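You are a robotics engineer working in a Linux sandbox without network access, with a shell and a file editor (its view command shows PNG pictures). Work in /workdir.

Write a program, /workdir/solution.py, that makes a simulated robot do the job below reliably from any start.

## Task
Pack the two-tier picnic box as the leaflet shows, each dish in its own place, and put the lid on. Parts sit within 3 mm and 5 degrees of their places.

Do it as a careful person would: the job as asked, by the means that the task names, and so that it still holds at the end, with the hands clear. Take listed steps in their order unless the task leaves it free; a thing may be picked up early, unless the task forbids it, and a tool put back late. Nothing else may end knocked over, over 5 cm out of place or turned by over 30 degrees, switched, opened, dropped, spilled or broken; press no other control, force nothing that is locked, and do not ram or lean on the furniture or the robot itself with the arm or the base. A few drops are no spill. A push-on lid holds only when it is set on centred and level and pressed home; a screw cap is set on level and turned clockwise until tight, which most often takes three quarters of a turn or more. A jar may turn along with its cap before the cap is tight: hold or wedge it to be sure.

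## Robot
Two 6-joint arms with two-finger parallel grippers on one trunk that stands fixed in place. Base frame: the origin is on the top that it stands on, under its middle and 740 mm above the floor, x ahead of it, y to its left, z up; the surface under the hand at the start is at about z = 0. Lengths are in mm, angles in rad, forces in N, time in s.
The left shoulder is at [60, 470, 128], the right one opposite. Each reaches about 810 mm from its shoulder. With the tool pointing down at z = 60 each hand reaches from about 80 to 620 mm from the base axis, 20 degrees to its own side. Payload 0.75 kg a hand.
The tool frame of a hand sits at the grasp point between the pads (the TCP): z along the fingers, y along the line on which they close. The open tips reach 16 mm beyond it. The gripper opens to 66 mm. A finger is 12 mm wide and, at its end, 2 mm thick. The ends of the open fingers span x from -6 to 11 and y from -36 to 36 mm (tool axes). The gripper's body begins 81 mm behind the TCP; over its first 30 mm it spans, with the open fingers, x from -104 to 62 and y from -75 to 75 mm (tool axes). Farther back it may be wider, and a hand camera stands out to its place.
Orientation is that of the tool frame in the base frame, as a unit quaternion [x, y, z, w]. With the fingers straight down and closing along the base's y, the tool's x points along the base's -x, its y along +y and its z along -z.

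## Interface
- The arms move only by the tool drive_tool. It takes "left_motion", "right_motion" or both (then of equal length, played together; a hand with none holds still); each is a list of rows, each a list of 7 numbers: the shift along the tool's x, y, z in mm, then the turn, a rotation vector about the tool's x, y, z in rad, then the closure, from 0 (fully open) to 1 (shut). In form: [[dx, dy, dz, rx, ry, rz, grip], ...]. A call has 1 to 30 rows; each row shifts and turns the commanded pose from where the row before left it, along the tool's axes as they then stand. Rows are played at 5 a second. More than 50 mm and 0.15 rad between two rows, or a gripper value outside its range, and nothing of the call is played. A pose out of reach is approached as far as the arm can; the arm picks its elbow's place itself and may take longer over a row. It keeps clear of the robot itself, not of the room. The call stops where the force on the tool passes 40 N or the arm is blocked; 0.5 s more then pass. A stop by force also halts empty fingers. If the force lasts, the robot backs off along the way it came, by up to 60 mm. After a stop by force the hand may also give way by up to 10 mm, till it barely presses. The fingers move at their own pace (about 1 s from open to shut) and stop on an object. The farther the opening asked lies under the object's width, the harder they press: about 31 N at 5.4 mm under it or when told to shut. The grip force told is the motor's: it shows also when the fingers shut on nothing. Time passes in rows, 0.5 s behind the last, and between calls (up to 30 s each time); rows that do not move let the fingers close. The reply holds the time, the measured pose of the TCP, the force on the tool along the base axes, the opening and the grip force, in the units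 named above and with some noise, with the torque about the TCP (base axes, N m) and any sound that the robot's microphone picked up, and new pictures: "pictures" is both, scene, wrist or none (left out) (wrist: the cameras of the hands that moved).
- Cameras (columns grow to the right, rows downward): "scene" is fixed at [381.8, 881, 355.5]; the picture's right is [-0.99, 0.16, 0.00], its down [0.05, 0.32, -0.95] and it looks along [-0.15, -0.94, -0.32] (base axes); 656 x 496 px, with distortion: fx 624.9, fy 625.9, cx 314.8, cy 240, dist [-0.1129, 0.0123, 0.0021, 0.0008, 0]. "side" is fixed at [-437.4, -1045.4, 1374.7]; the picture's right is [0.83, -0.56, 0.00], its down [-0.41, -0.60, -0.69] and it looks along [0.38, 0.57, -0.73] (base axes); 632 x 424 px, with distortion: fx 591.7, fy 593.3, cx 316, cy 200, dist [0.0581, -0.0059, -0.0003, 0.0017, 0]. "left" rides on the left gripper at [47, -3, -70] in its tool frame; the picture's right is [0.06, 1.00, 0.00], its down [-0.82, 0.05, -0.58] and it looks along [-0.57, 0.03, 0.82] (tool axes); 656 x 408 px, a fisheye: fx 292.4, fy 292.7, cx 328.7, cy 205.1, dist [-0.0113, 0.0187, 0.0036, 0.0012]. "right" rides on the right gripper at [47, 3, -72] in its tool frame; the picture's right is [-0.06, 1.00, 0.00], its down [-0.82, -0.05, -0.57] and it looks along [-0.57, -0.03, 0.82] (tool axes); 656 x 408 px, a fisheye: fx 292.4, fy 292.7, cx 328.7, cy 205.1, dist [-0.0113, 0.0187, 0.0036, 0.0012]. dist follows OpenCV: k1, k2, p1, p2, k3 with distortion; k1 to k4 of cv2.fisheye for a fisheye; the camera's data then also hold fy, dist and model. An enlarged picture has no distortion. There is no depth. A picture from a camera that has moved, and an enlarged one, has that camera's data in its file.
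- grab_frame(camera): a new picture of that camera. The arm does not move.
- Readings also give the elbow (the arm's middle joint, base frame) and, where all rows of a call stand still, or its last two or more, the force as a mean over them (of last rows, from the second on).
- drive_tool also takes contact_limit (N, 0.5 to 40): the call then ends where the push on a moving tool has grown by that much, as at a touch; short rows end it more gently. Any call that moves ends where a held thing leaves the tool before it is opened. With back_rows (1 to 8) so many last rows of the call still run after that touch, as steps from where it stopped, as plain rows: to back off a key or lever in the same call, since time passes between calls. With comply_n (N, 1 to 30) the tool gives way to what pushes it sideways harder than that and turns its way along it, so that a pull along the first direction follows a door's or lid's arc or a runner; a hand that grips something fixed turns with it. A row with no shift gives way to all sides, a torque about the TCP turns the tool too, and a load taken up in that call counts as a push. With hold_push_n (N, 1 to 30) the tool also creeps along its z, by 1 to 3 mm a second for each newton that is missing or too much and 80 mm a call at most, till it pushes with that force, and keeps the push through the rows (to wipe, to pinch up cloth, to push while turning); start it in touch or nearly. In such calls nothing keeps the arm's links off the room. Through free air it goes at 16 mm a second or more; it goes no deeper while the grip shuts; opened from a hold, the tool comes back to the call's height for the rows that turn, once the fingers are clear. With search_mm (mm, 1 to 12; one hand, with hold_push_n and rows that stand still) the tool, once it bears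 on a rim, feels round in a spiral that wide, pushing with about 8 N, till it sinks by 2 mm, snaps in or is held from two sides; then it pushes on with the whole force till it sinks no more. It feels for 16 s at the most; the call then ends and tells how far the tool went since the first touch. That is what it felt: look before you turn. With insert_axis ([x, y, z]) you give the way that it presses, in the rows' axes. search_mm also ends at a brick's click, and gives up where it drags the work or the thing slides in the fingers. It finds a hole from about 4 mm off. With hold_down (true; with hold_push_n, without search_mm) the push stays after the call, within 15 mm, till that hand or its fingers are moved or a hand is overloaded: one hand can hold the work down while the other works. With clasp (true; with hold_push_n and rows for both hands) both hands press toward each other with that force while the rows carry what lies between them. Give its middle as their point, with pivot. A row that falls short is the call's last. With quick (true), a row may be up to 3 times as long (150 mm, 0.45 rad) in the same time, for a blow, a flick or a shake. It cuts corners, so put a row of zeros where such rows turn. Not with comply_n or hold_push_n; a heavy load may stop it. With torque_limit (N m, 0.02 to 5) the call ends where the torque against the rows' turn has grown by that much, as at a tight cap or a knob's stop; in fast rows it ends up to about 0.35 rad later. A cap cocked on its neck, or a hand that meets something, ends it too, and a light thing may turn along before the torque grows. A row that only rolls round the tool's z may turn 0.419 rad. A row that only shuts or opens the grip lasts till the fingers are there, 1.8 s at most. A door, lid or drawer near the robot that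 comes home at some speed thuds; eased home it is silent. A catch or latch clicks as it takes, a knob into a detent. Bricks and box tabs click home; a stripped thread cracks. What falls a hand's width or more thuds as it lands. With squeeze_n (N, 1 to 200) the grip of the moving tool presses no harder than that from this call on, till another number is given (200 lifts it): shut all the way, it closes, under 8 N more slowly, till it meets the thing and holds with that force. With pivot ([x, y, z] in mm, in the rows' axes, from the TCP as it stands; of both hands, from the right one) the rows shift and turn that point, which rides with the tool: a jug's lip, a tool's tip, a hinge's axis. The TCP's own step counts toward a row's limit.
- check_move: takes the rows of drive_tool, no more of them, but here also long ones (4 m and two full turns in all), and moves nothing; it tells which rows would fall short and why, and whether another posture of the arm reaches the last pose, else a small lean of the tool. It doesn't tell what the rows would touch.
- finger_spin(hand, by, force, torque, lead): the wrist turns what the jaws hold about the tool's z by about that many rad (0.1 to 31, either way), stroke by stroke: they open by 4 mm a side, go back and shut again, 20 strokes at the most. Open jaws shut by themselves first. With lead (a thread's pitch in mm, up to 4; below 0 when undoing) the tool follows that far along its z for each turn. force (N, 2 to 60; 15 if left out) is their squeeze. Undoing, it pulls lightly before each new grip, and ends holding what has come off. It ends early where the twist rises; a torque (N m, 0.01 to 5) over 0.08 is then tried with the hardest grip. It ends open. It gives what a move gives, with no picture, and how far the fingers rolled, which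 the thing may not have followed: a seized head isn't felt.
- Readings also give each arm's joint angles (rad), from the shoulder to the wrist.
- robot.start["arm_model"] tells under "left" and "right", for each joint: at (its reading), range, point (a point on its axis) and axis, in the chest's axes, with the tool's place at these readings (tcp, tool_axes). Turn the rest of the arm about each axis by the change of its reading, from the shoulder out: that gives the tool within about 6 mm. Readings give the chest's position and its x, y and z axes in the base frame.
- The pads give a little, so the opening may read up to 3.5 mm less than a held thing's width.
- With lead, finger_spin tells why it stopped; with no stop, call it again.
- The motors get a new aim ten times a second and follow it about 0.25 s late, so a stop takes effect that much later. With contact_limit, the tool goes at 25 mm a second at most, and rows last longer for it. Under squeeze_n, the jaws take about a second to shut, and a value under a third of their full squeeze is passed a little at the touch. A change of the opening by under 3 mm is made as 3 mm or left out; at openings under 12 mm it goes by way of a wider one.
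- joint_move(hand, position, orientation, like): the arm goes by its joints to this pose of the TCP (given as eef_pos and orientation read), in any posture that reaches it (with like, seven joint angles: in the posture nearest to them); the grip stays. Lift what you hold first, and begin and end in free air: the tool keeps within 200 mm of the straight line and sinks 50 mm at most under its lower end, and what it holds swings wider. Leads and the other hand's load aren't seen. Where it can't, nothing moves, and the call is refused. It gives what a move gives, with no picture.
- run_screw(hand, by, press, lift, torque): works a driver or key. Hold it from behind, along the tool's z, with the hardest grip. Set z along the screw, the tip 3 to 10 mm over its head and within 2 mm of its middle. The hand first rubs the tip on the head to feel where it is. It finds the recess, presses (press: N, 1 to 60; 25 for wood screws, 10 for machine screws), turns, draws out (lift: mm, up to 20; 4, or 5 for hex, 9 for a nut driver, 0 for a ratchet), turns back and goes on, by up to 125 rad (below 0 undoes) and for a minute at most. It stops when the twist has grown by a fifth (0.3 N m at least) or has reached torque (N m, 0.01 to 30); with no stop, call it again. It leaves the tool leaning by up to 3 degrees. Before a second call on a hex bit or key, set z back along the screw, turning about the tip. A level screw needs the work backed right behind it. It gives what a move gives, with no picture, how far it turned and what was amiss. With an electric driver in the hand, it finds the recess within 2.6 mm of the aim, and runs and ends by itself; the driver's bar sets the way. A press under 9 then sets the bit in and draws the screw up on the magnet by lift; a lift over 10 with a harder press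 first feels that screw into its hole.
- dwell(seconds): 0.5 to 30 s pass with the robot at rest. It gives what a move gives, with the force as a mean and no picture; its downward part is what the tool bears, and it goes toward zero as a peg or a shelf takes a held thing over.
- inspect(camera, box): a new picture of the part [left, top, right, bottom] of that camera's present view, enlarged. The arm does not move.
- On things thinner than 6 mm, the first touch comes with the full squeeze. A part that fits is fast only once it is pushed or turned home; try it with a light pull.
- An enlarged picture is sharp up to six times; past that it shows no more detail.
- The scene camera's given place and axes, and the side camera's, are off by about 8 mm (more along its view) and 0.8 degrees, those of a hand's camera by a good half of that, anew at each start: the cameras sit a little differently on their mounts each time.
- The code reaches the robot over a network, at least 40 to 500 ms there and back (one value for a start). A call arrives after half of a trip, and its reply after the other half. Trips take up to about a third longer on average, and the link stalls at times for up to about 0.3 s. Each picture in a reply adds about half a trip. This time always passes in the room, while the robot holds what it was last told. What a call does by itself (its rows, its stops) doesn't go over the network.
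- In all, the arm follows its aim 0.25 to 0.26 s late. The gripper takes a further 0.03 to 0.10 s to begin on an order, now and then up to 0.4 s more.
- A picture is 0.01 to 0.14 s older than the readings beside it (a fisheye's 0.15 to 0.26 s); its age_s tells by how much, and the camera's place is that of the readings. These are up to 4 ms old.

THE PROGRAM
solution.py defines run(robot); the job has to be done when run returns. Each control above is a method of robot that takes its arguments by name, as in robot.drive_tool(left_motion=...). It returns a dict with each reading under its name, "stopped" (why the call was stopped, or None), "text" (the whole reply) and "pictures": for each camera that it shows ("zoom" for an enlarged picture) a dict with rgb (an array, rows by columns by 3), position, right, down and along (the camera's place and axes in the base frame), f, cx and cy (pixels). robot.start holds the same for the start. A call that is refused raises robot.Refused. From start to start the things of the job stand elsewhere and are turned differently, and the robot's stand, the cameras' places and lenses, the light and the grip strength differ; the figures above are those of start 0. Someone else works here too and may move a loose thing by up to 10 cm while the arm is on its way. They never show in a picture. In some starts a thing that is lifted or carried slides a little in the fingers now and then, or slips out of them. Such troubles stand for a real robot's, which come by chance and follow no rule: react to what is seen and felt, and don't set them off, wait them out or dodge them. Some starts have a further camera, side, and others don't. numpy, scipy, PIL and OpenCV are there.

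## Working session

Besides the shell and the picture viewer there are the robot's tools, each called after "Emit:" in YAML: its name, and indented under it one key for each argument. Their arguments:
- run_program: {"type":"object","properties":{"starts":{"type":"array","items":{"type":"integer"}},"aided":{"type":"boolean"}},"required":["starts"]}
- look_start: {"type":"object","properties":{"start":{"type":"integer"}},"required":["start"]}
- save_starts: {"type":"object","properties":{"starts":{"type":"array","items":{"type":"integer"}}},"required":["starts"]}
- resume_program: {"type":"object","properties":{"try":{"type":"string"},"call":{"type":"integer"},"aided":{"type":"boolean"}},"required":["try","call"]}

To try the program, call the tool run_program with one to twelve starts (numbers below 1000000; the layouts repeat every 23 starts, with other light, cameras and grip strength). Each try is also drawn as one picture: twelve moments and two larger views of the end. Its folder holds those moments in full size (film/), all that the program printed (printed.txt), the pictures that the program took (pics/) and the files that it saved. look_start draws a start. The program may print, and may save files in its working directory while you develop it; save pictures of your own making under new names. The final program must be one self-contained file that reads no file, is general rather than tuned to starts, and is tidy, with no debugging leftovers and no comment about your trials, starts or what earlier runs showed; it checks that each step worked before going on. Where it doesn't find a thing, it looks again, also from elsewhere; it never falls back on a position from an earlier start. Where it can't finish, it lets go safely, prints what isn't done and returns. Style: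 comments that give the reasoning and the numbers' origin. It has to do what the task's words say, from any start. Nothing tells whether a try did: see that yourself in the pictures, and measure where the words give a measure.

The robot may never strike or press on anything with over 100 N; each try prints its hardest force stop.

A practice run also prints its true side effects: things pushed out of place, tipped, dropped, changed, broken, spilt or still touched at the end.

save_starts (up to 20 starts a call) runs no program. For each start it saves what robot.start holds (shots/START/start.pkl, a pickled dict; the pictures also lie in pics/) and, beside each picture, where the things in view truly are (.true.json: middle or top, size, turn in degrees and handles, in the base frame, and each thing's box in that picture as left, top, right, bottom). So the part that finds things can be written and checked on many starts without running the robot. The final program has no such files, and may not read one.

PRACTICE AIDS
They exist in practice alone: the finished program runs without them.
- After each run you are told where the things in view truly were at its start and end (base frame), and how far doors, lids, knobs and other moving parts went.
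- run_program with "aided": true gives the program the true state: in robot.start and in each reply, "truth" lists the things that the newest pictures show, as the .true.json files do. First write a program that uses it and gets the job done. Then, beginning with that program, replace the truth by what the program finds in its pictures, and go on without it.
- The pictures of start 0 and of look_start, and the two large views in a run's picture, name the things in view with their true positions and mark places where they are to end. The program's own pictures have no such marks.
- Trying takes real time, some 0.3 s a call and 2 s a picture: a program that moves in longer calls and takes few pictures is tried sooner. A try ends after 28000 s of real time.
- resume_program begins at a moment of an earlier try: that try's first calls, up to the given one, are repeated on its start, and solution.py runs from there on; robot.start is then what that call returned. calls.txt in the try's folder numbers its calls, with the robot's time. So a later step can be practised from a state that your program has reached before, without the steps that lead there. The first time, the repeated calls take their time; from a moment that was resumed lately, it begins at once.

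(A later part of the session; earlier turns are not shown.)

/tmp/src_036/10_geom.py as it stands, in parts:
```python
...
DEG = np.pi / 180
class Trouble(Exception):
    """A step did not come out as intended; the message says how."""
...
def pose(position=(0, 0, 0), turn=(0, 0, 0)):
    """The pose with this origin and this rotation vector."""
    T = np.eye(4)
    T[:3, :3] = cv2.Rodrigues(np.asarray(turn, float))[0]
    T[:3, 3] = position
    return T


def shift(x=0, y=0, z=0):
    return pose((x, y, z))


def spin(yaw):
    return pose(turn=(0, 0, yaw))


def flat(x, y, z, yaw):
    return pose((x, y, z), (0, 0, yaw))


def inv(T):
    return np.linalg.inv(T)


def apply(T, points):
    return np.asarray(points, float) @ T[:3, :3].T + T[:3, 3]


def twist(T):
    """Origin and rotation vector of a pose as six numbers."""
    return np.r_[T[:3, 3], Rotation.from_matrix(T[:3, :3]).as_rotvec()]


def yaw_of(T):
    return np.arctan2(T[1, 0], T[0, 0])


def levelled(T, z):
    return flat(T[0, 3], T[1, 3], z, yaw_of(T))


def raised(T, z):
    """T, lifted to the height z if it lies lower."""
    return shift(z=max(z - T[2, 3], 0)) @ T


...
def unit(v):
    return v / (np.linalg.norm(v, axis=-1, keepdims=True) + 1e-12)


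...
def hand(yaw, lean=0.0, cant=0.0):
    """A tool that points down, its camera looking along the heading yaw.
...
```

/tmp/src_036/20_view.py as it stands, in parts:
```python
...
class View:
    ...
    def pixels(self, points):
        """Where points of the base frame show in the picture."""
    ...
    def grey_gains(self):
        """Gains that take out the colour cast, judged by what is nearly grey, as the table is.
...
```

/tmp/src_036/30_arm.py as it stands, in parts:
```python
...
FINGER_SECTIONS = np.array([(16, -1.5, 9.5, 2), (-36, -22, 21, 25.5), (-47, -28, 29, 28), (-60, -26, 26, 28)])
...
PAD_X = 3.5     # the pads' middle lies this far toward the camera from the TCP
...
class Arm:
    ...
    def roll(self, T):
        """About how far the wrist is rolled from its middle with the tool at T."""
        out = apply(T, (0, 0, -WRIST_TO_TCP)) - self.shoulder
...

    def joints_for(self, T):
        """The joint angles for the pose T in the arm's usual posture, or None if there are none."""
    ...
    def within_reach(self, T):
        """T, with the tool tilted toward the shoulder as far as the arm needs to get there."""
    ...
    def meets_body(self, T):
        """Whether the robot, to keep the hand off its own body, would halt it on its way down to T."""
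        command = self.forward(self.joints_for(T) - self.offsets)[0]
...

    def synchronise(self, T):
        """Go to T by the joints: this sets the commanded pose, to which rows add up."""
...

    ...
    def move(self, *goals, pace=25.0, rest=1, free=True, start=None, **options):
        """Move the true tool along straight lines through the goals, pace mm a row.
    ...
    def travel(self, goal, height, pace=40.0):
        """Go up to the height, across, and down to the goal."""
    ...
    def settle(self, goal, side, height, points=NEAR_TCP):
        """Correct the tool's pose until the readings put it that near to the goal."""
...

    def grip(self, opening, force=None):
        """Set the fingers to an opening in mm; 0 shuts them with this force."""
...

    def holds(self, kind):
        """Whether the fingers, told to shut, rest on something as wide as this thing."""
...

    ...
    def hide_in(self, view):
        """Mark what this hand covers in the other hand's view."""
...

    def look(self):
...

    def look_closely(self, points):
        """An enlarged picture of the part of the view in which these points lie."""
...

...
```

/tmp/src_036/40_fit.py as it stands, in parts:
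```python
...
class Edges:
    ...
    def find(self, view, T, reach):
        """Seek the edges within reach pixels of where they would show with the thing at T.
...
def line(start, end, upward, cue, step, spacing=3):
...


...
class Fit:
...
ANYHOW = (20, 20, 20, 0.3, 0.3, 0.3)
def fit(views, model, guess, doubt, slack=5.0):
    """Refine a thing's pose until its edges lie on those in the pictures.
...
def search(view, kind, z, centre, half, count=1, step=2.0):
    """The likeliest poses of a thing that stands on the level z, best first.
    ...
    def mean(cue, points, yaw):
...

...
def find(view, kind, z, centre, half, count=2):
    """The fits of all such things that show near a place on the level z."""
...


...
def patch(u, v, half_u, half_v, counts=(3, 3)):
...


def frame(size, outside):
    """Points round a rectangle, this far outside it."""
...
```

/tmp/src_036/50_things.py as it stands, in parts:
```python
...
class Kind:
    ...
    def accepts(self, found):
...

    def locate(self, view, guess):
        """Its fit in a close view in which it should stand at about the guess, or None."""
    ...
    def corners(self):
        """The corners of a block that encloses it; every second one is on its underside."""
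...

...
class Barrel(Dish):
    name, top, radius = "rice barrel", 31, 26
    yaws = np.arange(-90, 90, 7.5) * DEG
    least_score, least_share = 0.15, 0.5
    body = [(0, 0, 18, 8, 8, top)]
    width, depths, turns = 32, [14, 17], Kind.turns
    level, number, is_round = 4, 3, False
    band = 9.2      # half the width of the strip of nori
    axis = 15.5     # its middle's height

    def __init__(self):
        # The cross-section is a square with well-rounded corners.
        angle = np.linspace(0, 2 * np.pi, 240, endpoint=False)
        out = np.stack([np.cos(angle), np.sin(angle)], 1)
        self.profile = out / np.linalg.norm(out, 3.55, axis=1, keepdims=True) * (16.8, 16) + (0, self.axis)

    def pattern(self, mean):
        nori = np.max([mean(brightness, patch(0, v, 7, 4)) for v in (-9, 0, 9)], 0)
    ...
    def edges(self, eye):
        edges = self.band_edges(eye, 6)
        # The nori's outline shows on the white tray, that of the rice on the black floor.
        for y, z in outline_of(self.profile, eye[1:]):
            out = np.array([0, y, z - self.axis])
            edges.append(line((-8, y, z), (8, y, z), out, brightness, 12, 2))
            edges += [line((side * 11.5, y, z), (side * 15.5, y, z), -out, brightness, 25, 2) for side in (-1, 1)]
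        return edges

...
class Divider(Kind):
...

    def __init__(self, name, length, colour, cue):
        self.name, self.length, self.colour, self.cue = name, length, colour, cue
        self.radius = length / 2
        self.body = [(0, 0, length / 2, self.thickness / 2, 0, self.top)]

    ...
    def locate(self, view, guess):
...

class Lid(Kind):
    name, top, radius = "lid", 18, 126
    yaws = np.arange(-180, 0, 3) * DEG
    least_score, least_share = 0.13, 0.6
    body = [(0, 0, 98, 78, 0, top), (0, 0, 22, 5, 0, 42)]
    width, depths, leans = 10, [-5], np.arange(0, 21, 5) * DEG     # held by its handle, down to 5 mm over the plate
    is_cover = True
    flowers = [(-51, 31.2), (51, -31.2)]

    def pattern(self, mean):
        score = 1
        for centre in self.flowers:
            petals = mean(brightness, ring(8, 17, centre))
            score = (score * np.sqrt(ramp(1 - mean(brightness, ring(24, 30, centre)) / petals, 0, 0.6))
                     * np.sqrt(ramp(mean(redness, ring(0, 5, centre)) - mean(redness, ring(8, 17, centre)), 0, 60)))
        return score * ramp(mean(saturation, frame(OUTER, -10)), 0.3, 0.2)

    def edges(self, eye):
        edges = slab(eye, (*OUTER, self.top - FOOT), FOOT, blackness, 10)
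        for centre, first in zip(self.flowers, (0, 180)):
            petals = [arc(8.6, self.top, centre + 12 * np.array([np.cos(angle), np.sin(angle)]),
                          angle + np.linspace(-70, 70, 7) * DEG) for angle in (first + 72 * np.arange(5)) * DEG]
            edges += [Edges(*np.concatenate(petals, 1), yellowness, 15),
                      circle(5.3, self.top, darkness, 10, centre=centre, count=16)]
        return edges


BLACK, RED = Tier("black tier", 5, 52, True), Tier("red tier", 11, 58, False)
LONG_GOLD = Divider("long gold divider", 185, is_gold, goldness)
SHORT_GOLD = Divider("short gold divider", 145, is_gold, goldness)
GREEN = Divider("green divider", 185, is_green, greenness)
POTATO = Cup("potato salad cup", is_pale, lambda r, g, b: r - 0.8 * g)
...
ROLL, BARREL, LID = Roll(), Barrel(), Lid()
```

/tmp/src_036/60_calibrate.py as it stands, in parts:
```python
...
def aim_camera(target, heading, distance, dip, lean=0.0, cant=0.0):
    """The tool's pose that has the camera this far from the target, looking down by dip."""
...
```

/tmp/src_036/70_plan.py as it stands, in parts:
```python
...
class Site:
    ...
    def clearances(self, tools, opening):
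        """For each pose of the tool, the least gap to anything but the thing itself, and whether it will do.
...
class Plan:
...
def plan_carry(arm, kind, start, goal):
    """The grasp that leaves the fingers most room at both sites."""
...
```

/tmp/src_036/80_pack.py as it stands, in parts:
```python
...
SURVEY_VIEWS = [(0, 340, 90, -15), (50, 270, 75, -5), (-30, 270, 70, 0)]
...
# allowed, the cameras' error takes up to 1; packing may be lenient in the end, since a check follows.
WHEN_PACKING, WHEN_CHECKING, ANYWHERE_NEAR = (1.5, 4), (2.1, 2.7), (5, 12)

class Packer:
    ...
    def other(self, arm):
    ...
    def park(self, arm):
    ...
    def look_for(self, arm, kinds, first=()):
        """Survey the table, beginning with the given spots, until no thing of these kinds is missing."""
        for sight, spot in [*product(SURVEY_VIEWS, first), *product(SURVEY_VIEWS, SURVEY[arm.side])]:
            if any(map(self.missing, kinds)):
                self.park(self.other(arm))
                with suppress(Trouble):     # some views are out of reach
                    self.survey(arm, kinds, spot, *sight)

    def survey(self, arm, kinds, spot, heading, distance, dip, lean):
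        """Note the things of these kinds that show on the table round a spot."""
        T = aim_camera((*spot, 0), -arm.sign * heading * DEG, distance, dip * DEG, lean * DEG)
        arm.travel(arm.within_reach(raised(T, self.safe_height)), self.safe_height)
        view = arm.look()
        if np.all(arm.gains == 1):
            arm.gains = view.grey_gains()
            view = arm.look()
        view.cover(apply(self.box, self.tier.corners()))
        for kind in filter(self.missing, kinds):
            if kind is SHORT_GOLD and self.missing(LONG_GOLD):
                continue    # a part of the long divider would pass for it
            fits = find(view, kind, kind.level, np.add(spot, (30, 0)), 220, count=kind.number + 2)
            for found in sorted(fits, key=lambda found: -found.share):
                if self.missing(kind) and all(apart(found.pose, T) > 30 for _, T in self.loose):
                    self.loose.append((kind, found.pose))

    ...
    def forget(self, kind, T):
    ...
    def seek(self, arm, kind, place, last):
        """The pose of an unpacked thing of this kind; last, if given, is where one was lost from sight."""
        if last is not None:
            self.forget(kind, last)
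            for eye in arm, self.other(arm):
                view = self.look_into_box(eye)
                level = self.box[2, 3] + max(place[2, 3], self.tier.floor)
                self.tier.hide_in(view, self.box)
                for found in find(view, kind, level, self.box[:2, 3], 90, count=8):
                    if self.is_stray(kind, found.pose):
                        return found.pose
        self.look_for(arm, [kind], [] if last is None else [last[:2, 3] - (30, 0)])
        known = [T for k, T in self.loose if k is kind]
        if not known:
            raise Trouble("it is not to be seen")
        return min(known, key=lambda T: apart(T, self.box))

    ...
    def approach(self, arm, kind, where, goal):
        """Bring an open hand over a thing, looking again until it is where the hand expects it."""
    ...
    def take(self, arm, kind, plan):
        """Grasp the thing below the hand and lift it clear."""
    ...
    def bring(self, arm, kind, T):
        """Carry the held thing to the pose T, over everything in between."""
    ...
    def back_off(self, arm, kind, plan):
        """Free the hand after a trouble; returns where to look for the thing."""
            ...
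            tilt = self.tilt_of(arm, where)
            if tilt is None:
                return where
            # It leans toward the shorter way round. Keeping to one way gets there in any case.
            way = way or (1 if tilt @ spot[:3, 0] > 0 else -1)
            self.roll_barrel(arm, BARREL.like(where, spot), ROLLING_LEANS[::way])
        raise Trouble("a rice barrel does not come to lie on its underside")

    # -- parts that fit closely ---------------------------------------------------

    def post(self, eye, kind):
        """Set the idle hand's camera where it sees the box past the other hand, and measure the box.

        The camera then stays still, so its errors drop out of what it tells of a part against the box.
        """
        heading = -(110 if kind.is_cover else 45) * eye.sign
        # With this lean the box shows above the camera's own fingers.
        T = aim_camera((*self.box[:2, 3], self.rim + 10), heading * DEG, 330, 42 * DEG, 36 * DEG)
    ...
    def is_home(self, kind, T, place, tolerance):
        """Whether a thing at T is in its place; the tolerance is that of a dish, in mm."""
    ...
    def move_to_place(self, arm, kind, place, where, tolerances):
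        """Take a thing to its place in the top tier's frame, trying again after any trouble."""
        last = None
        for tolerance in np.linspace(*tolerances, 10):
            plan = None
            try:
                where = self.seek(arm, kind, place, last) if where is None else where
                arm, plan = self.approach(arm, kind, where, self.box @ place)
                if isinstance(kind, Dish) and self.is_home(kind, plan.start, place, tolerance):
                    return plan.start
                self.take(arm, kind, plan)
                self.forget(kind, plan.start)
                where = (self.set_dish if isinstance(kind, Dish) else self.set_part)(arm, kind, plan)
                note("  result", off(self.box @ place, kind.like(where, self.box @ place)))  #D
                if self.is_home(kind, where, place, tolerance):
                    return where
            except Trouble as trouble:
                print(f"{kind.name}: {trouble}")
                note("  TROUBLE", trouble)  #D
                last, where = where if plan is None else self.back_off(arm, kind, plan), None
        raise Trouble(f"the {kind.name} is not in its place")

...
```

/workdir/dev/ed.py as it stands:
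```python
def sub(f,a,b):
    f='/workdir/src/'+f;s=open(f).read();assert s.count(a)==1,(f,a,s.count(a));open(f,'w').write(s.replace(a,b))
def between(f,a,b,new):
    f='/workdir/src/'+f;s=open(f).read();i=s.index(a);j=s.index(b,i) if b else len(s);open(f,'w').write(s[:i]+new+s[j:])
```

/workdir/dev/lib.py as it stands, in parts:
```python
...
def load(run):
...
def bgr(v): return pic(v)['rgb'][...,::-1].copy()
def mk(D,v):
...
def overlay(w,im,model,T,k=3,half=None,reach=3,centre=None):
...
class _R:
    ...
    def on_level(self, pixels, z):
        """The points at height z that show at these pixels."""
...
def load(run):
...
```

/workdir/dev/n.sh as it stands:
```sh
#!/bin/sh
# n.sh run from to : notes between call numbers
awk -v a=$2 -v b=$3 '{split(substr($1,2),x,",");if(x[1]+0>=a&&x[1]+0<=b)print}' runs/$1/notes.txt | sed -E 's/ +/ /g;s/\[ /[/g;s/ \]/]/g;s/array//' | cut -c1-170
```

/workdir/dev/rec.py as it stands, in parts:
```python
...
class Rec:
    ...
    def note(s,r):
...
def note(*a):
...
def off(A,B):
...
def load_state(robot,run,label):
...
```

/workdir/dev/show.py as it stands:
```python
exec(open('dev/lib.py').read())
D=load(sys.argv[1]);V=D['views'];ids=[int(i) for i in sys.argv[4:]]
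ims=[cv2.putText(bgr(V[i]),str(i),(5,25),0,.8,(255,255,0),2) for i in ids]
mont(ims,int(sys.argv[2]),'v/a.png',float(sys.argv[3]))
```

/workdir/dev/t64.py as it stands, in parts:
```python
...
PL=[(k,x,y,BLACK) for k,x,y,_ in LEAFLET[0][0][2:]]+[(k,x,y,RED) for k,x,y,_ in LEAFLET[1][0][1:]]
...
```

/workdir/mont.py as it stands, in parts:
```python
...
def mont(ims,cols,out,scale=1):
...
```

View /workdir/v/a.png

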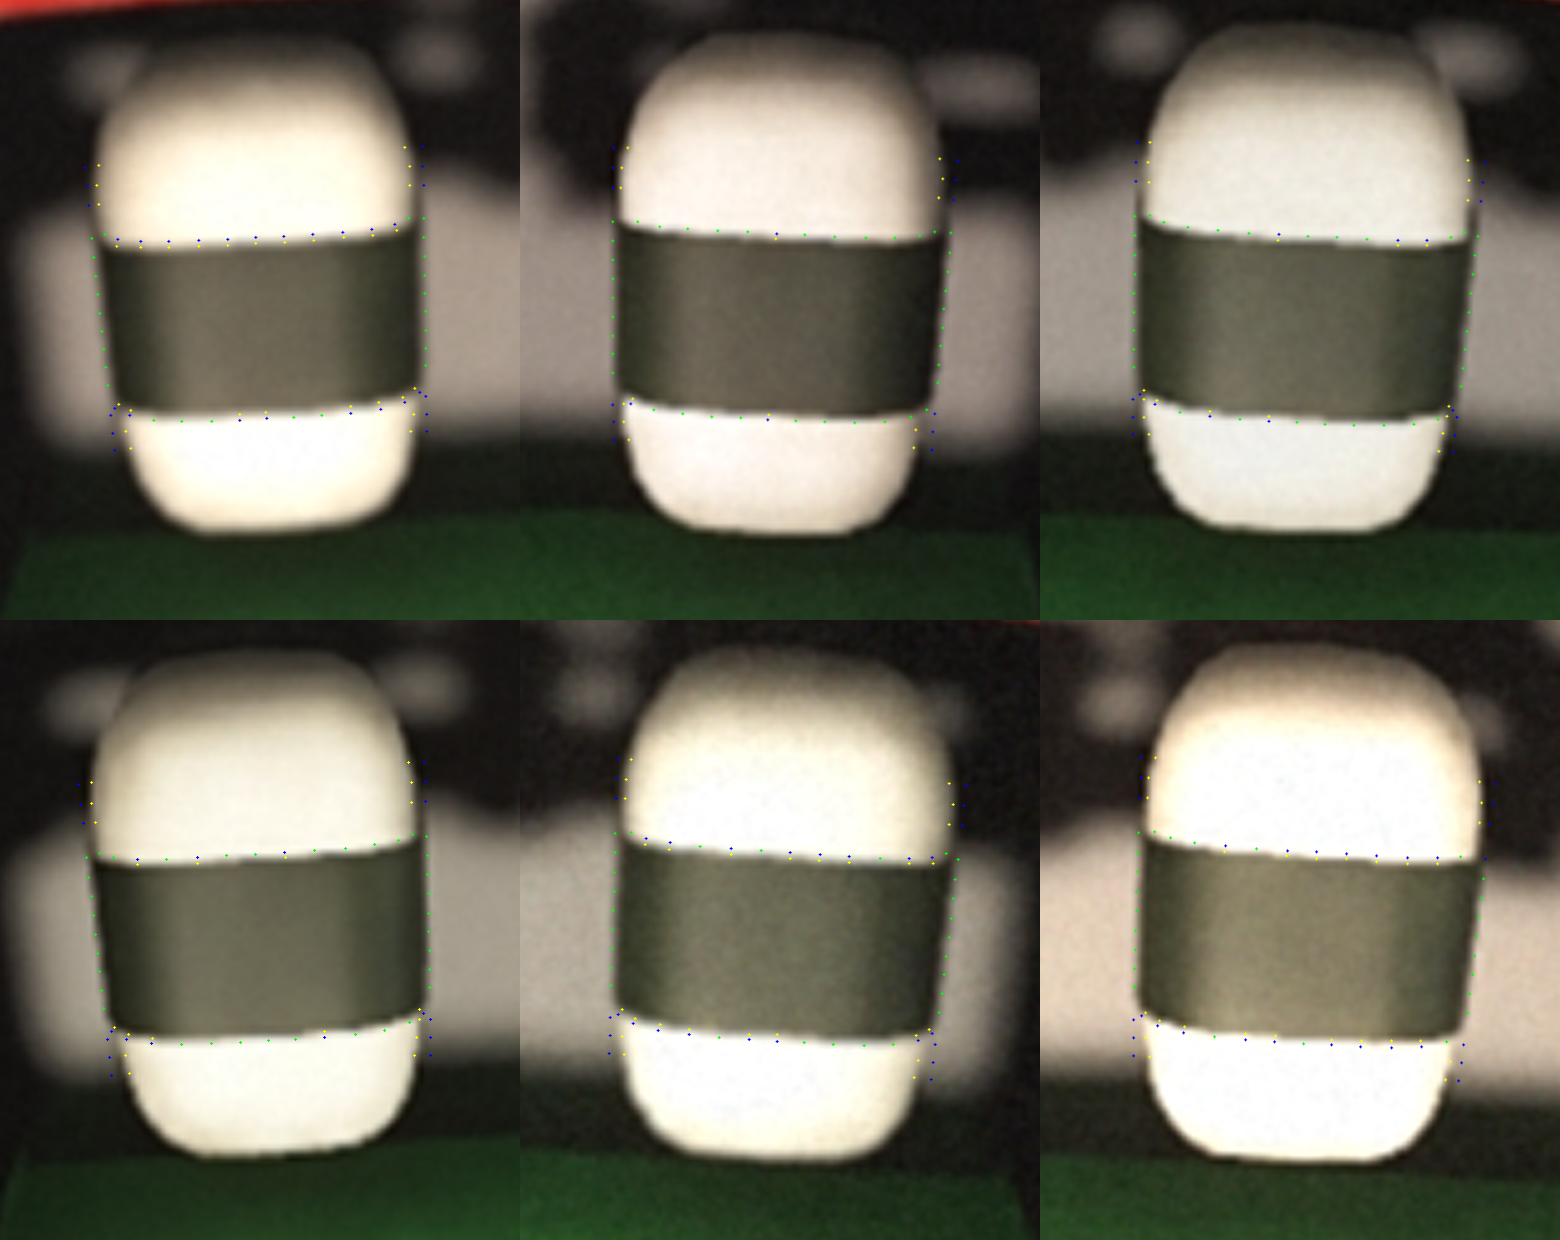

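```bash
cd /workdir && grep -h -B1 "  tilt" runs/036*/notes.txt | grep -v "^--" | sed -E 's/ +/ /g' | awk 'NR<=12' ; python3 - <<'E'
import re,glob,numpy as np
X=[]
for f in glob.glob('/workdir/runs/036*/notes.txt'):
    for l in open(f):
        if '  tilt' in l: X.append([float(x) for x in re.findall(r'-?\d+\.?\d*',l.split('tilt')[1])][:12])
X=np.array(X);np.set_printoptions(suppress=True,precision=2);print(len(X),X.mean(0),X.std(0))
E
```

```text
[468,v100] sight 44 0.79 err[ 0.8 -0.4 1. -0.2]
[470,v101] tilt 70 0.97 [ 0.7 0.3 -0.6 0.7 1.4 0.4] err[ 1.5 -0.1 0.4 0.2]
[477,v103] sight 41 0.76 err[ 0.8 -0.2 1.1 -0.4]
[479,v104] tilt 70 0.97 [-0.2 0.5 -0.6 1.1 1.2 0.7] err[0.6 0.3 0.5 0.3]
[485,v106] sight 44 0.79 err[-0. -0.1 1.2 0.3]
[487,v107] tilt 70 0.97 [ 0.4 0.6 -0.5 0.7 1.2 0.2] err[0.4 0.4 0.7 0.6]
[481,v102] sight 44 0.79 err[ 0.7 -0.2 1. -0.6]
[483,v103] tilt 70 0.97 [-0.1 0.1 -0.7 0.8 1.3 0.7] err[ 0.6 -0.1 0.4 0.1]
[490,v105] sight 44 0.79 err[-0. -0.4 0.9 0. ]
[492,v106] tilt 71 0.96 [ 1.4 0.5 -0.6 0.7 0.8 0.7] err[1.3 0.1 0.3 0.7]
[498,v108] sight 44 0.79 err[ 0.3 0.5 1.1 -0.3]
[500,v109] tilt 71 0.96 [ 1.2 0.3 -0.6 0.6 1. 0.6] err[1.5 0.8 0.5 0.4]
42 [70.33  0.96  0.73  0.43 -0.57  0.66  1.08  0.48  1.13  0.45  0.48  0.44] [0.56 0.01 0.54 0.36 0.1  0.17 0.22 0.16 0.84 0.46 0.18 0.3 ]
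```

```bash
cd /workdir && cat > dev/t66.py <<'E'
exec(open('dev/t64.py').read().split("if __name__")[0])
C=pickle.load(open('/tmp/barrel_cases.pkl','rb'));ims=[];Ds={};rows=[]
for r,i,box,c,v,T,_ in C:
    D=Ds.setdefault(r,None) or load(r);Ds[r]=D;D['views']=None;D['log']=None
    w=mk(D,v)
    if len(ims)<2 and i in(4,5): ims.append(overlay(w,bgr(v),RED.edges,box,k=2))
    row=[]
    for doubt in((3,3,1,.004,.004,.02),(3,3,3,.02,.02,.02),(3,3,.01,.0001,.0001,.02)):
        f=fit([w],RED.edges,v['box'],doubt);G=box@shift(*c[:2],11)
        w2=mk(D,v);RED.hide_in(w2,f.pose);g=BARREL.locate(w2,f.pose@flat(PL[i][1],PL[i][2],11,90*DEG))
        row+=[apply(inv(f.pose),g.pose[:3,3])[1]-c[1],f.pose[2,3],twist(inv(levelled(f.pose,0))@f.pose)[3]/DEG]
    d=fit([w],lambda eye:[line((-80,s*2,38),(80,s*2,38),(0,-s,0),greenness,8) for s in(-1,1)],box@shift(z=11),(1e-3,3,1e-3,1e-5,1e-5,.02),3)
    rows.append(row+[apply(inv(box),d.pose[:3,3])[1],d.count])
rows=np.array(rows);print(rows.mean(0),rows.std(0));mont(ims,1,'v/a.png',.9)
E
python3 dev/t66.py 036
```

```text
[ 0.63 46.64  0.02  0.63 46.62  0.04  0.62 46.7   0.01  0.46 46.42] [0.49 0.24 0.2  0.5  0.24 0.24 0.48 0.22 0.17 0.32 6.4 ]
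```

```bash
cd /workdir && cat > dev/t67.py <<'E'
exec(open('dev/t64.py').read().split("if __name__")[0])
C=pickle.load(open('/tmp/barrel_cases.pkl','rb'));Ds={};W=[]
for r,i,box,c,v,T,_ in C:
    D=Ds.setdefault(r,None) or load(r);Ds[r]=D;D['views']=None;D['log']=None
    w=mk(D,v);RED.hide_in(w,box);W.append((w,box,c,i))
# where do the two band edges and the two ends show, on assumed heights, relative to the true centre
rows=[]
for w,box,c,i in W:
    G=box@flat(c[0],c[1],11,90*DEG);row=[]
    for x,z,up,reach in((-9.2,31.5,-1,6),(9.2,31.5,1,6),(-26,15.5,1,10),(24,23,-1,10)):
        e=line((x,-4,z),(x,4,z),(up,0,0),brightness,8,1);f,n,iv,ok=e.find(w,G,reach)
        row.append(np.median(apply(inv(G),w.on_level(f,G[2,3]+z))[:,0]))
    rows.append(row+list(apply(inv(G),w.pose[:3,3])))
rows=np.array(rows);print(rows.mean(0),rows.std(0));print(np.corrcoef(rows[:,0]+rows[:,1],rows[:,4])[0,1], (rows[:,1]-rows[:,0]).mean(),(rows[:,1]-rows[:,0]).std())
E
python3 dev/t67.py 036
```

```text
[ -8.35   9.33 -24.47  26.04 -42.84   0.61 160.91] [0.48 0.47 1.72 0.5  3.88 3.84 6.03]
-0.10533216854777801 17.677462780396898 0.1325135310517752
```

```bash
cd /workdir && cat > dev/slips.py <<'E'
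import sys,glob,pickle,re,numpy as np
n=0
for d in sorted(glob.glob('runs/0*')):
    if d[5:8]<sys.argv[1]: continue
    try: N=open(d+'/notes.txt').read().split('\n')
    except Exception: continue
    if not any('calibrated' in l for l in N): continue
    n+=1;name=None;ev=[]
    for l in N:
        b=l.split('] ',1)[-1].strip()
        if b.startswith('plan'): name=re.match(r'plan ([a-z ]+?) ([LR\d])',b)[1];phase='lift'
        if b.startswith(('in hand','watch')): phase=b[:5]
        if b.startswith('TROUBLE') and('left the' in b or 'lie in' in b or 'where it was put' in b): ev.append((int(l[1:].split(',')[0]),name,phase))
    if ev:
        D=pickle.load(open(d+'/log.pkl','rb'));L={x[0]:x[3] for x in D['log']}
        for c,name,phase in ev:
            g=lambda r:[t for t in r.get('truth') or [] if name in t['name']]
            r=L[c];p=[np.array(r.get(s+'_eef_pos',(0,0,0))) for s in('left','right')];p=min(p,key=lambda p:p[2])
            T=sorted(g(L.get(c+2,r)),key=lambda t:np.hypot(*(t['centre']-p)[:2]))
            print(d[5:],c,name,phase,p.round(0),(T[0]['centre'],T[0]['tilt']) if T else None)
print(n,'runs')
E
python3 dev/slips.py 017
```

```text
025_start13 80 short gold divider lift [196.  -1.  85.] ([189.0, 24.0, 25.0], 0)
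025_start13 338 rice barrel lift [296. 334.  80.] ([296.0, 336.0, 19.0], 0)
028_start17 226 green bean cup lift [ 252. -159.  107.] ([221.0, -233.0, 17.0], 0)
028_start17 625 lid watch [0 0 0] ([166.0, 264.0, 119.0], 0)
028_start21 225 red tier lift [ 293. -279.   80.] ([363.0, -284.0, 29.0], 0)
028_start21 351 rice barrel lift [323.  99. 144.] ([339.0, 123.0, 15.0], 172)
028_start37 623 rice barrel lift [307. -62. 145.] ([301.0, -30.0, 73.0], 81)
029_start17 495 lid watch [0 0 0] ([166.0, 264.0, 66.0], 22)
029_start17 525 lid watch [0 0 0] ([167.0, 265.0, 46.0], 14)
029_start17 553 lid watch [0 0 0] ([171.0, 266.0, 63.0], 16)
029_start18 475 sushi roll lift [373. -59. 100.] ([369.0, -69.0, 71.0], 0)
029_start18 496 sushi roll lift [363. -57. 116.] ([364.0, -66.0, 70.0], 0)
029_start20 501 lid watch [0 0 0] ([92.0, 252.0, 59.0], 14)
029_start22 282 green divider lift [126. -29.  85.] ([136.0, -12.0, 25.0], 0)
031_start50 348 rice barrel lift [306.  56. 152.] ([301.0, 36.0, 72.0], 83)
031_start51 98 long gold divider lift [174.  15. 137.] ([174.0, 16.0, 25.0], 0)
031_start63 176 green bean cup lift [ 256. -159.  110.] ([238.0, -216.0, 17.0], 0)
031_start63 193 green bean cup lift [ 266. -141.  111.] ([238.0, -209.0, 17.0], 0)
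031_start63 284 rice barrel lift [341. 231.  71.] ([344.0, 202.0, 19.0], 83)
036_start32 277 green divider lift [134. -12.  75.] ([128.0, 10.0, 25.0], 0)
036_start32 299 green divider lift [135. -14.  83.] ([154.0, 3.0, 18.0], 90)
036_start34 594 lid lift [108. 214.  81.] ([114.0, 223.0, 21.0], 0)
036_start60 255 red tier lift [ 282. -242.   78.] ([354.0, -243.0, 29.0], 0)
036_start64 207 red tier lift [ 276. -287.   80.] ([353.0, -282.0, 29.0], 0)
036_start64 400 sushi roll lift [373.   8. 123.] ([377.0, 4.0, 71.0], 0)
42 runs
```

```bash
cd /workdir && cat > /tmp/e1.py <<'E'
exec(open('/workdir/dev/ed.py').read())
sub('50_things.py','''    band = 9.2      # half the width of the strip of nori
    axis = 15.5     # its middle's height
''','''    band = 9        # half the width of the strip of nori
    axis = 16.5     # the height of that strip's middle
''')
sub('50_things.py','''            edges += [line((side * 11.5, y, z), (side * 15.5, y, z), -out, brightness, 25, 2) for side in (-1, 1)]
''','''            rice = np.array([0, y, z]) - unit(out)
            edges += [line(rice + (side * 11.5, 0, 0), rice + (side * 15.5, 0, 0), -out, brightness, 25, 2)
                      for side in (-1, 1)]
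''')
E
python3 /tmp/e1.py && python3 dev/t64.py 036 | grep rice; python3 dev/show.py 036_start33 2 1 14 20 >/dev/null; grep -n "plan long gold\|plan short gold\|watch" runs/036_start33/notes.txt | head -8 | cut -c1-80
```

```text
rice barre    58 n11 meas [ 0.8 -0.9 -0.3] true [ 1.  -1.3] [0.8 0.6] m-t [-0.2  0.4] [0.3 0.4] eye [ -3. -45. 174.] [2. 4.] maxtrue 2.7
rice barre     0 n11 meas [ 0.4 -1.  -0.4] true [ 0.5 -1.4] [0.7 0.8] m-t [-0.1  0.4] [0.3 0.5] eye [  1. -43. 169.] [4. 4.] maxtrue 2.7
rice barre   -58 n11 meas [-0.6 -0.8 -0.3] true [-0.5 -1. ] [0.6 1.1] m-t [-0.1  0.2] [0.3 0.5] eye [  1. -44. 173.] [4. 4.] maxtrue 2.5
19:[50,v22]   plan long gold divider R 1.2 (-24, 0, 15, array([53. , 24.9])) 102
24:[66,v25]     watch 114 0.97 vs guess [-1.4 -0.6  1.6 -0.6  0.1 -0. ] in box [
25:[68,v26]     watch 112 0.97 vs guess [ 0.1 -0.3 -0.1  0.1 -0.1  0.1] in box [
26:[73,v27]     watch 96 0.9 vs guess [-0.3 -0.2 -0.3 -0.2 -0.  -0.1] in box [ -
36:[84,v29]   plan short gold divider R 1.6 (-24, 0, 15, array([10.4, 51.3])) 10
41:[94,v32]     watch 79 0.91 vs guess [ 0.4 -0.8  0.9  0.   0.3 -0.4] in box [-
42:[96,v33]     watch 63 0.88 vs guess [ 0.5 -0.4  0.   0.  -0.1  0. ] in box [ 
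43:[102,v34]     watch 48 0.81 vs guess [-0.2 -0.1 -0.4 -0.1 -0.1  0.1] in box [
```

```bash
cd /workdir && python3 dev/show.py 036_start33 2 0.9 25 32 && python3 -c "
from PIL import Image
print(Image.open('v/a.png').size)"
```

```text
(1181, 590)
```

View /workdir/v/a.png

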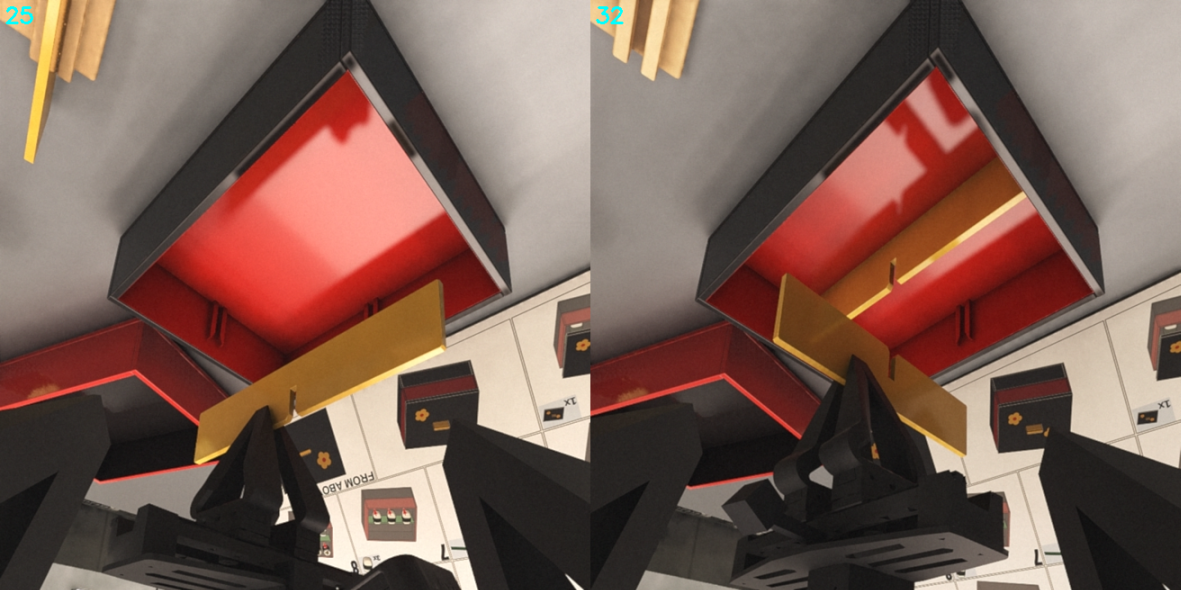

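```bash
cd /workdir && cat > /tmp/e2.py <<'E'
exec(open('/workdir/dev/ed.py').read())
sub('50_things.py','''    def __init__(self, name, length, colour, cue):
        self.name, self.length, self.colour, self.cue = name, length, colour, cue
        self.radius = length / 2
''','''    def __init__(self, name, length, colour, cue, notch):
        self.name, self.length, self.colour, self.cue = name, length, colour, cue
        self.notch = notch  # 1 if that is in its upper half, -1 if in its lower, 0 if it has none
        self.radius = length / 2
''')
sub('50_things.py','''class Lid(Kind):''','''class Fallen(Divider):
    """A divider that lies on its face. Its frame has toppled with it."""
    width = Divider.top     # it is held by its long edges
    yaws = np.arange(-90, 90, 3) * DEG

    def __init__(self, divider):
        vars(self).update(vars(divider))

    def pattern(self, mean):
        return (mean(self.colour, patch(0, 0, self.radius - 6, 14, (12, 3)))
                * (1 - mean(self.colour, frame((self.length, self.top), 6))) ** 2)

    def guesses(self, view, level, centre):
        """Where it may lie on a support of about this height."""
        topple = pose((0, self.top / 2, self.top), (np.pi / 2, 0, 0))
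        return [T @ topple for T in search(view, self, level - self.top, centre, 200)]

    def locate(self, view, guess):
        found = fit([view], self.edges, guess, (4, 2, 4, 0.02, 0.03, 0.02))
        return found if self.accepts(found) else None

    def right_way_up(self, view, T):
        """The pose T or its reverse, whichever has the notch where it shows."""
        def contrast(T):
            rows = [apply(T, np.insert(patch(x, self.top / 2 + 10 * self.notch, 1, 5), 1, 0, 1)) for x in (-7, 0, 7)]
            before, inside, after = (view.rgb[tuple(np.rint(view.pixels(row)).astype(int).T[::-1])].mean(0)
                                     for row in rows)
            return np.linalg.norm(inside - (before + after) / 2)

        note("    notch", [round(contrast(S), 1) for S in (T, T @ pose((0, 0, self.top), (0, np.pi, 0)))])  #D
        return max(T, T @ pose((0, 0, self.top), (0, np.pi, 0)), key=contrast)

    def edge_grasp(self, side, heading):
        """The tool's pose that holds it near its +x end, coming from this side, with the tips not quite through."""
        return (pose((self.radius - 27, 0, self.top / 2), (-side * np.pi / 2, 0, 0)) @ hand(heading)
                @ shift(-PAD_X, 0, 1.5 - FINGER_SECTIONS[0, 0]))


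class Lid(Kind):''')
sub('50_things.py','185, is_gold, goldness)','185, is_gold, goldness, 1)')
sub('50_things.py','145, is_gold, goldness)','145, is_gold, goldness, -1)')
sub('50_things.py','185, is_green, greenness)','185, is_green, greenness, 0)')
sub('80_pack.py','''    def survey(self, arm, kinds, spot, heading, distance, dip, lean):
        """Note the things of these kinds that show on the table round a spot."""
        T = aim_camera((*spot, 0), -arm.sign * heading * DEG, distance, dip * DEG, lean * DEG)
        arm.travel(arm.within_reach(raised(T, self.safe_height)), self.safe_height)
        view = arm.look()
        if np.all(arm.gains == 1):
            arm.gains = view.grey_gains()
            view = arm.look()
        view.cover''','''    def hover(self, arm, spot, heading, distance, dip, lean):
        """A view of the table round a spot."""
        self.park(self.other(arm))
        T = aim_camera((*spot, 0), -arm.sign * heading * DEG, distance, dip * DEG, lean * DEG)
        arm.travel(arm.within_reach(raised(T, self.safe_height)), self.safe_height)
        if np.all(arm.gains == 1):
            arm.gains = arm.look().grey_gains()
        return arm.look()

    def survey(self, arm, kinds, spot, sight):
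        """Note the things of these kinds that show on the table round a spot."""
        view = self.hover(arm, spot, *sight)
        view.cover''')
sub('80_pack.py','''                self.park(self.other(arm))
                with suppress(Trouble):     # some views are out of reach
                    self.survey(arm, kinds, spot, *sight)''','''                with suppress(Trouble):     # some views are out of reach
                    self.survey(arm, kinds, spot, sight)''')
sub('80_pack.py','''            self.forget(kind, last)
            for eye in''','''            self.forget(kind, last)
            if isinstance(kind, Divider) and (fallen := self.find_fallen(arm, Fallen(kind), last)) is not None:
                return fallen
            for eye in''')
sub('80_pack.py','''    # -- parts that fit closely ---------------------------------------------------
''','''    # -- a divider that has fallen on its face -------------------------------------

    def find_fallen(self, arm, kind, last):
        """Its pose near where it was lost, on the table, the rack or the box; None if it does not lie there."""
        for sight in SURVEY_VIEWS[:2]:
            view = self.hover(arm, last[:2, 3] - (30, 0), *sight)
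            fits = [fit([view], kind.edges, guess, ANYHOW, slack=12)
                    for level in (10, self.rim) for guess in kind.guesses(view, level, last[:2, 3])]
            note("    fallen?", [(f.count, round(f.share, 2), f.pose[:3, 3].round()) for f in fits])  #D
            for found in sorted(filter(kind.accepts, fits), key=lambda found: -found.count):
                # Enlarged, its known outline tells its height and its slope as well.
                view = arm.look_closely(apply(found.pose, kind.corners()))
                found = fit([view], kind.edges, found.pose, ANYHOW, slack=3)
                note("    fallen", found.count, round(found.share, 2), apply(found.pose, (0, 0, 19)), found.pose[:3, 1])  #D
                if kind.accepts(found):
                    return kind.right_way_up(view, found.pose)
        return None

    def plan_pickup(self, kind, T):
        """An arm, and its plan for taking a fallen divider to where the other hand can reach its upper edge."""
        options = []
        for arm, heading in product(self.arms, (0, np.pi)):
            start = T if T[2, 1] * arm.sign > 0 else T @ spin(np.pi)
            grasp = kind.edge_grasp(arm.sign, heading)
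            # The hands meet in a V, each slanting in from its own side, well over the box.
            meeting = pose((self.box[0, 3] - 50, 0, self.rim + 90), (arm.sign * np.pi / 4, 0, 0))
            site, tools = self.site(kind, start), [start @ grasp, meeting @ grasp]
            gaps, will_do = site.clearances(tools[:1], kind.width)
            if will_do[0] and all(arm.joints_for(tool) is not None for tool in tools):
                cost = 12 * np.exp(-gaps[0] / 4) + sum((arm.roll(tool) / 1.5) ** 2 for tool in tools)
                opening = kind.width + np.clip(gaps[0], 4, 18)
                options.append((arm, Plan(cost, grasp, start, meeting, [opening], [site.lift])))
        note("    options", [(a.side, round(p.cost, 1)) for a, p in options])  #D
        for arm, plan in sorted(options, key=lambda option: option[1].cost):
            if not arm.meets_body(plan.start @ plan.grasp):
                return arm, plan
        raise Trouble("it lies on its face where neither hand can take it")

    def stand_up(self, kind, T, goal):
        """Take a fallen divider by its edges and pass it over; returns the arm that then holds it, and its plan."""
        fallen = Fallen(kind)
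        giver, pickup = self.plan_pickup(fallen, T)
        arm = self.other(giver)
        slot = next(S for k, S in self.stock if k is kind)      # where it goes back to if it does not go home
        plan = plan_carry(arm, kind, self.site(kind, slot), self.site(kind, goal))
        self.park(arm)
        try:
            giver.travel(shift(z=pickup.lifts[0]) @ pickup.start @ pickup.grasp, self.safe_height)
            pickup.start = self.sight(giver, fallen, pickup.start)
            self.take(giver, fallen, pickup)
            self.bring(giver, fallen, pickup.goal)
            arm.travel(pickup.goal @ shift(z=50) @ plan.grasp, self.safe_height)
            found = kind.locate(arm.look(), giver.tool @ giver.held)
            if found is None:
                raise Trouble("it does not lie in the fingers as it should")
            note("    offered", found.count, round(found.share, 2), off(giver.tool @ giver.held, found.pose))  #D
            arm.grip(30)
            arm.move(found.pose @ plan.grasp, pace=8)
            arm.settle(found.pose @ plan.grasp, 1.3, 1.6)
            arm.grip(0, kind.squeeze)
            if not arm.holds(kind):
                raise Trouble("the fingers did not close on it")
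        except Trouble:
            arm.grip(66)
            arm.move(arm.tool @ shift(z=-60))
            self.park(arm)
            self.back_off(giver, fallen, pickup)
            raise
        arm.held, giver.held = inv(plan.grasp), None
        giver.grip(66)
        giver.move(giver.tool @ shift(z=-60))
        self.park(giver)
        return arm, plan

    # -- parts that fit closely ---------------------------------------------------
''')
between('80_pack.py','''        last = None
        for tolerance''','''                where = (self.set_dish''','''        last, aim = None, place
        for tolerance in np.linspace(*tolerances, 10):
            plan = None
            try:
                where = self.seek(arm, kind, place, last) if where is None else where
                if where[2, 2] < 0.7:
                    arm, plan = self.stand_up(kind, where, self.box @ place)
                else:
                    arm, plan = self.approach(arm, kind, where, self.box @ aim)
                    if isinstance(kind, Dish) and self.is_home(kind, plan.start, place, tolerance):
                        return plan.start
                    self.take(arm, kind, plan)
                    self.forget(kind, plan.start)
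''')
sub('80_pack.py','''                if self.is_home(kind, where, place, tolerance):
                    return where
''','''                if self.is_home(kind, where, place, tolerance):
                    return where
                if isinstance(kind, Dish):
                    # About half of a miss comes again at the same place, so the next try aims off by that.
                    miss = (inv(self.box) @ where - aim)[:2, 3]
                    aim = shift(*np.clip(-0.5 * miss, -1, 1)) @ place
''')
sub('80_pack.py','WHEN_PACKING, WHEN_CHECKING, ANYWHERE_NEAR = (1.5, 4), (2.1, 2.7), (5, 12)','WHEN_PACKING, WHEN_CHECKING, ANYWHERE_NEAR = (1.5, 4), (2, 2.7), (5, 12)')
E
python3 /tmp/e2.py && cat > dev/e32.py <<'E'
def body(robot):
    P=load_state(robot,'036_start32','red tier 0')
    a=P.right;a.closure=0;a.held=None;a.synchronise(raised(a.read,170));a.grip(66)
    P.left.synchronise(P.left.read)
    last=next(T for k,T in P.loose if k is GREEN);P.forget(GREEN,last)
    place=flat(0,0,RED.floor,0)
    T=P.seek(a,GREEN,place,last);note('found',T)
    P.move_to_place(a,GREEN,place,T,WHEN_PACKING)
    for a in P.arms: P.park(a)
E
./build.sh dev/rec.py dev/e32.py && cat > dev/t68.py <<'E'
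exec(open('dev/lib.py').read())
D=load('036_start32');K=Fallen(GREEN)
for i in(74,75,76):
    w=mk(D,D['views'][i])
    for level in(10,104):
        for g in K.guesses(w,level,(134,-12)):
            f=fit([w],K.edges,g,ANYHOW,slack=12);print(i,level,f.count,round(f.share,2),apply(f.pose,(0,0,19)),f.pose[:3,1],yaw_of(f.pose)/DEG)
E
python3 dev/t68.py
```

```text
2001 solution.py
74 10 136 1.0 [160.74   1.66  17.73] [ 0.02 -0.03  1.  ] 65.55621890103725
74 104 136 1.0 [160.76   1.81  17.99] [ 0.03 -0.03  1.  ] 65.49097107697852
75 10 136 1.0 [161.74   2.18  16.55] [ 0.02 -0.03  1.  ] 65.50332519587722
75 104 136 1.0 [161.4    2.25  17.57] [ 0.03 -0.02  1.  ] 65.34905657715983
76 10 102 1.0 [168.59  -8.61   1.81] [-0.05  0.    1.  ] 65.99908081007091
76 104 51 0.89 [112.99  19.27  98.8 ] [ 0.43 -0.22  0.88] 66.40335955696222
```

Emit:
resume_program:
  try: "036_start32"
  call: 302
  aided: true

```text
start 32: the program ran to its end; ended at 683 s after 54 calls; force stops 0; side effects: none; picture: runs/037_start32/film.png
truly, at the start (base frame, mm): red tier middle [385.0, -223.0, 29.0], turned -89.0 degrees; black lid middle [121.0, 227.0, 21.0], turned -90.0 degrees; long gold divider middle [167.0, 12.0, 25.0], turned -91.0 degrees; short gold divider middle [207.0, 12.0, 25.0], turned -91.0 degrees; green divider middle [127.0, 13.0, 25.0], turned -91.0 degrees; black bean cup middle [256.0, -153.0, 17.0], turned 89.0 degrees; green bean cup middle [101.0, -247.0, 17.0], turned 68.0 degrees; potato salad cup middle [208.0, -276.0, 17.0], turned 119.0 degrees; carrot salad cup middle [90.0, -331.0, 17.0], turned 86.0 degrees; rice barrel middle [333.0, 237.0, 19.0], turned -75.0 degrees; rice barrel middle [319.0, 311.0, 19.0], turned -82.0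 degrees; rice barrel middle [304.0, 385.0, 19.0], turned -77.0 degrees; sushi roll middle [415.0, 232.0, 18.0], turned 101.0 degrees; sushi roll middle [402.0, 295.0, 18.0], turned 171.0 degrees; sushi roll middle [390.0, 358.0, 18.0], turned -119.0 degrees; sushi roll middle [377.0, 421.0, 18.0], turned -49.0 degrees
truly, at the end (base frame, mm): red tier middle [339.0, 1.0, 75.0], turned -90.0 degrees; black lid middle [121.0, 227.0, 21.0], turned -90.0 degrees; long gold divider middle [339.0, 0.0, 24.0], turned -90.0 degrees; short gold divider middle [339.0, 0.0, 24.0], turned 180.0 degrees; green divider middle [339.0, 1.0, 76.0], turned 90.0 degrees; black bean cup middle [303.0, 49.0, 22.0], turned 66.0 degrees; green bean cup middle [301.0, -47.0, 22.0], turned 23.0 degrees; potato salad cup middle [379.0, 48.0, 22.0], turned 97.0 degrees; carrot salad cup middle [378.0, -47.0, 22.0], turned 19.0 degrees; rice barrel middle [333.0, 237.0, 19.0], turned -75.0 degrees; rice barrel middle [319.0, 311.0, 19.0], turned -82.0 degrees; rice barrel middle [304.0, 385.0, 19.0], turned -77.0 degrees; sushi roll middle [415.0, 232.0, 18.0], turned 101.0 degrees; sushi roll middle [402.0, 295.0, 18.0], turned 171.0 degrees; sushi roll middle [390.0, 358.0, 18.0], turned -119.0 degrees; sushi roll middle [377.0, 421.0, 18.0], turned -49.0 degrees
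```

```bash
cd /workdir && dev/n.sh 037_start32 0 999; python3 - <<'E'
import pickle
D=pickle.load(open('runs/037_start32/log.pkl','rb'));last=None
for n,name,k,r in D['log']:
    for t in r.get('truth') or []:
        if 'green div' in t['name'] and (t['centre'],t['tilt'])!=last: last=(t['centre'],t['tilt']);print(n,t['centre'],t['yaw'],t['tilt'],end=' | ')
E
python3 dev/show.py 037_start32 2 0.8 3 4 5 7
```

```text
[272,v2] fallen? [(136, 1.0, ([144., 9., 18.])), (136, 1.0, array([144., 9., 19.]))]
[273,v3] fallen 136 1.0 [161.6 2. 18.3] [0. -0. 1.]
[273,v3] notch [0.8, 0.8]
[273,v3] found [[-0.4 0. -0.9 178.8]
 [-0.9 -0. 0.4 -5.9]
 [-0. 1. 0. 17.5]
 [0. 0. 0. 1.]]
[273,v3] options [('left', 0.5), ('left', 5.3), ('right', 4.7)]
[278,v4] sight 63 1.0 err[18.6 -9.8 17.6 0.1] tilt 90
[281,v4] at grasp [1.1 1.]
[282,v4] width 37.1 19.9
[287,v5] offered 83 0.9 [-3.4 0.6 -0. -0. 0. 0.3]
[296,v6] box 271 0.75 [-1.2 0.1 -0.4 0.4 -0.1 -0.]
[297,v7] watch 121 1.0 vs guess [0.6 0. -4.1 -0.3 -0.5 0.3] in box [0. 1.8 97.7 -1.3 -0.2 -179.8] err[-0.5 -0.1 0.3 0.1] tilt 180
[299,v8] watch 119 1.0 vs guess [0.1 -0.1 0.4 0.1 -0.3 0.1] in box [-0.5 0.8 72. -0.3 -0.1 -179.6] err[-0.3 -0.6 -0.3 0.2] tilt 180
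[308,v9] watch 101 0.93 vs guess [-0.8 -0.6 -0.6 -0.1 0.2 -0.2] in box [0.3 0.9 50.6 -0.6 -0.3 179.6] err[1. -1.5 -0.8 -0.5] tilt 179
[309,v9] down [0.1 -0.9 28.9 -0.1 0.2 -0.4] [4.9, 8.8, 0.9]
[310,v9] down [0.1 -0.9 19.6 -0.1 -0. -0.5] [3.8, 4.5, -0.2]
[311,v9] down [0.3 -0.9 12.7 -0. -0.3 -0.2] [4.7, 7.1, 0.2]
[312,v9] down [0.3 -0.8 0.4 0.1 -0.2 0.] [0.6, -0.2, 3.9]
[317,v11] box 321 0.99 [-0.3 0.1 -0.3 0.1 -0. 0.]
[317,v11] box 157 1.0 [-1. 0.1 1.7 -0.4 -0.1 -0.2]
[317,v11] seen 185 0.79 [-0. -0.5 0.1 -0.3 -0.2 0.2] err[0.9 -0.9 -0.5 0.1] tilt 180
[317,v11] result [0. 0.5 0.1 0.3 0.2 0.2]
266 [154.0, 3.0, 18.0] -115.0 90 | 283 [153.0, 3.0, 56.0] -115.0 90 | 284 [290.0, -10.0, 203.0] 0.0 133 | 290 [290.0, -9.0, 204.0] -1.0 134 | 294 [341.0, 0.0, 162.0] 90.0 180 | 298 [340.0, 1.0, 137.0] 90.0 180 | 300 [339.0, -3.0, 132.0] 90.0 176 | 301 [338.0, -3.0, 122.0] 90.0 175 | 302 [338.0, -3.0, 123.0] 90.0 176 | 303 [339.0, -2.0, 125.0] 90.0 176 | 305 [339.0, -1.0, 121.0] 90.0 175 | 306 [338.0, -2.0, 122.0] 90.0 175 | 307 [339.0, 1.0, 116.0] 90.0 179 | 309 [339.0, 1.0, 105.0] 90.0 179 | 310 [339.0, 1.0, 96.0] 90.0 180 | 311 [340.0, 1.0, 89.0] 90.0 180 | 312 [339.0, 1.0, 76.0] 90.0 180 | 
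```

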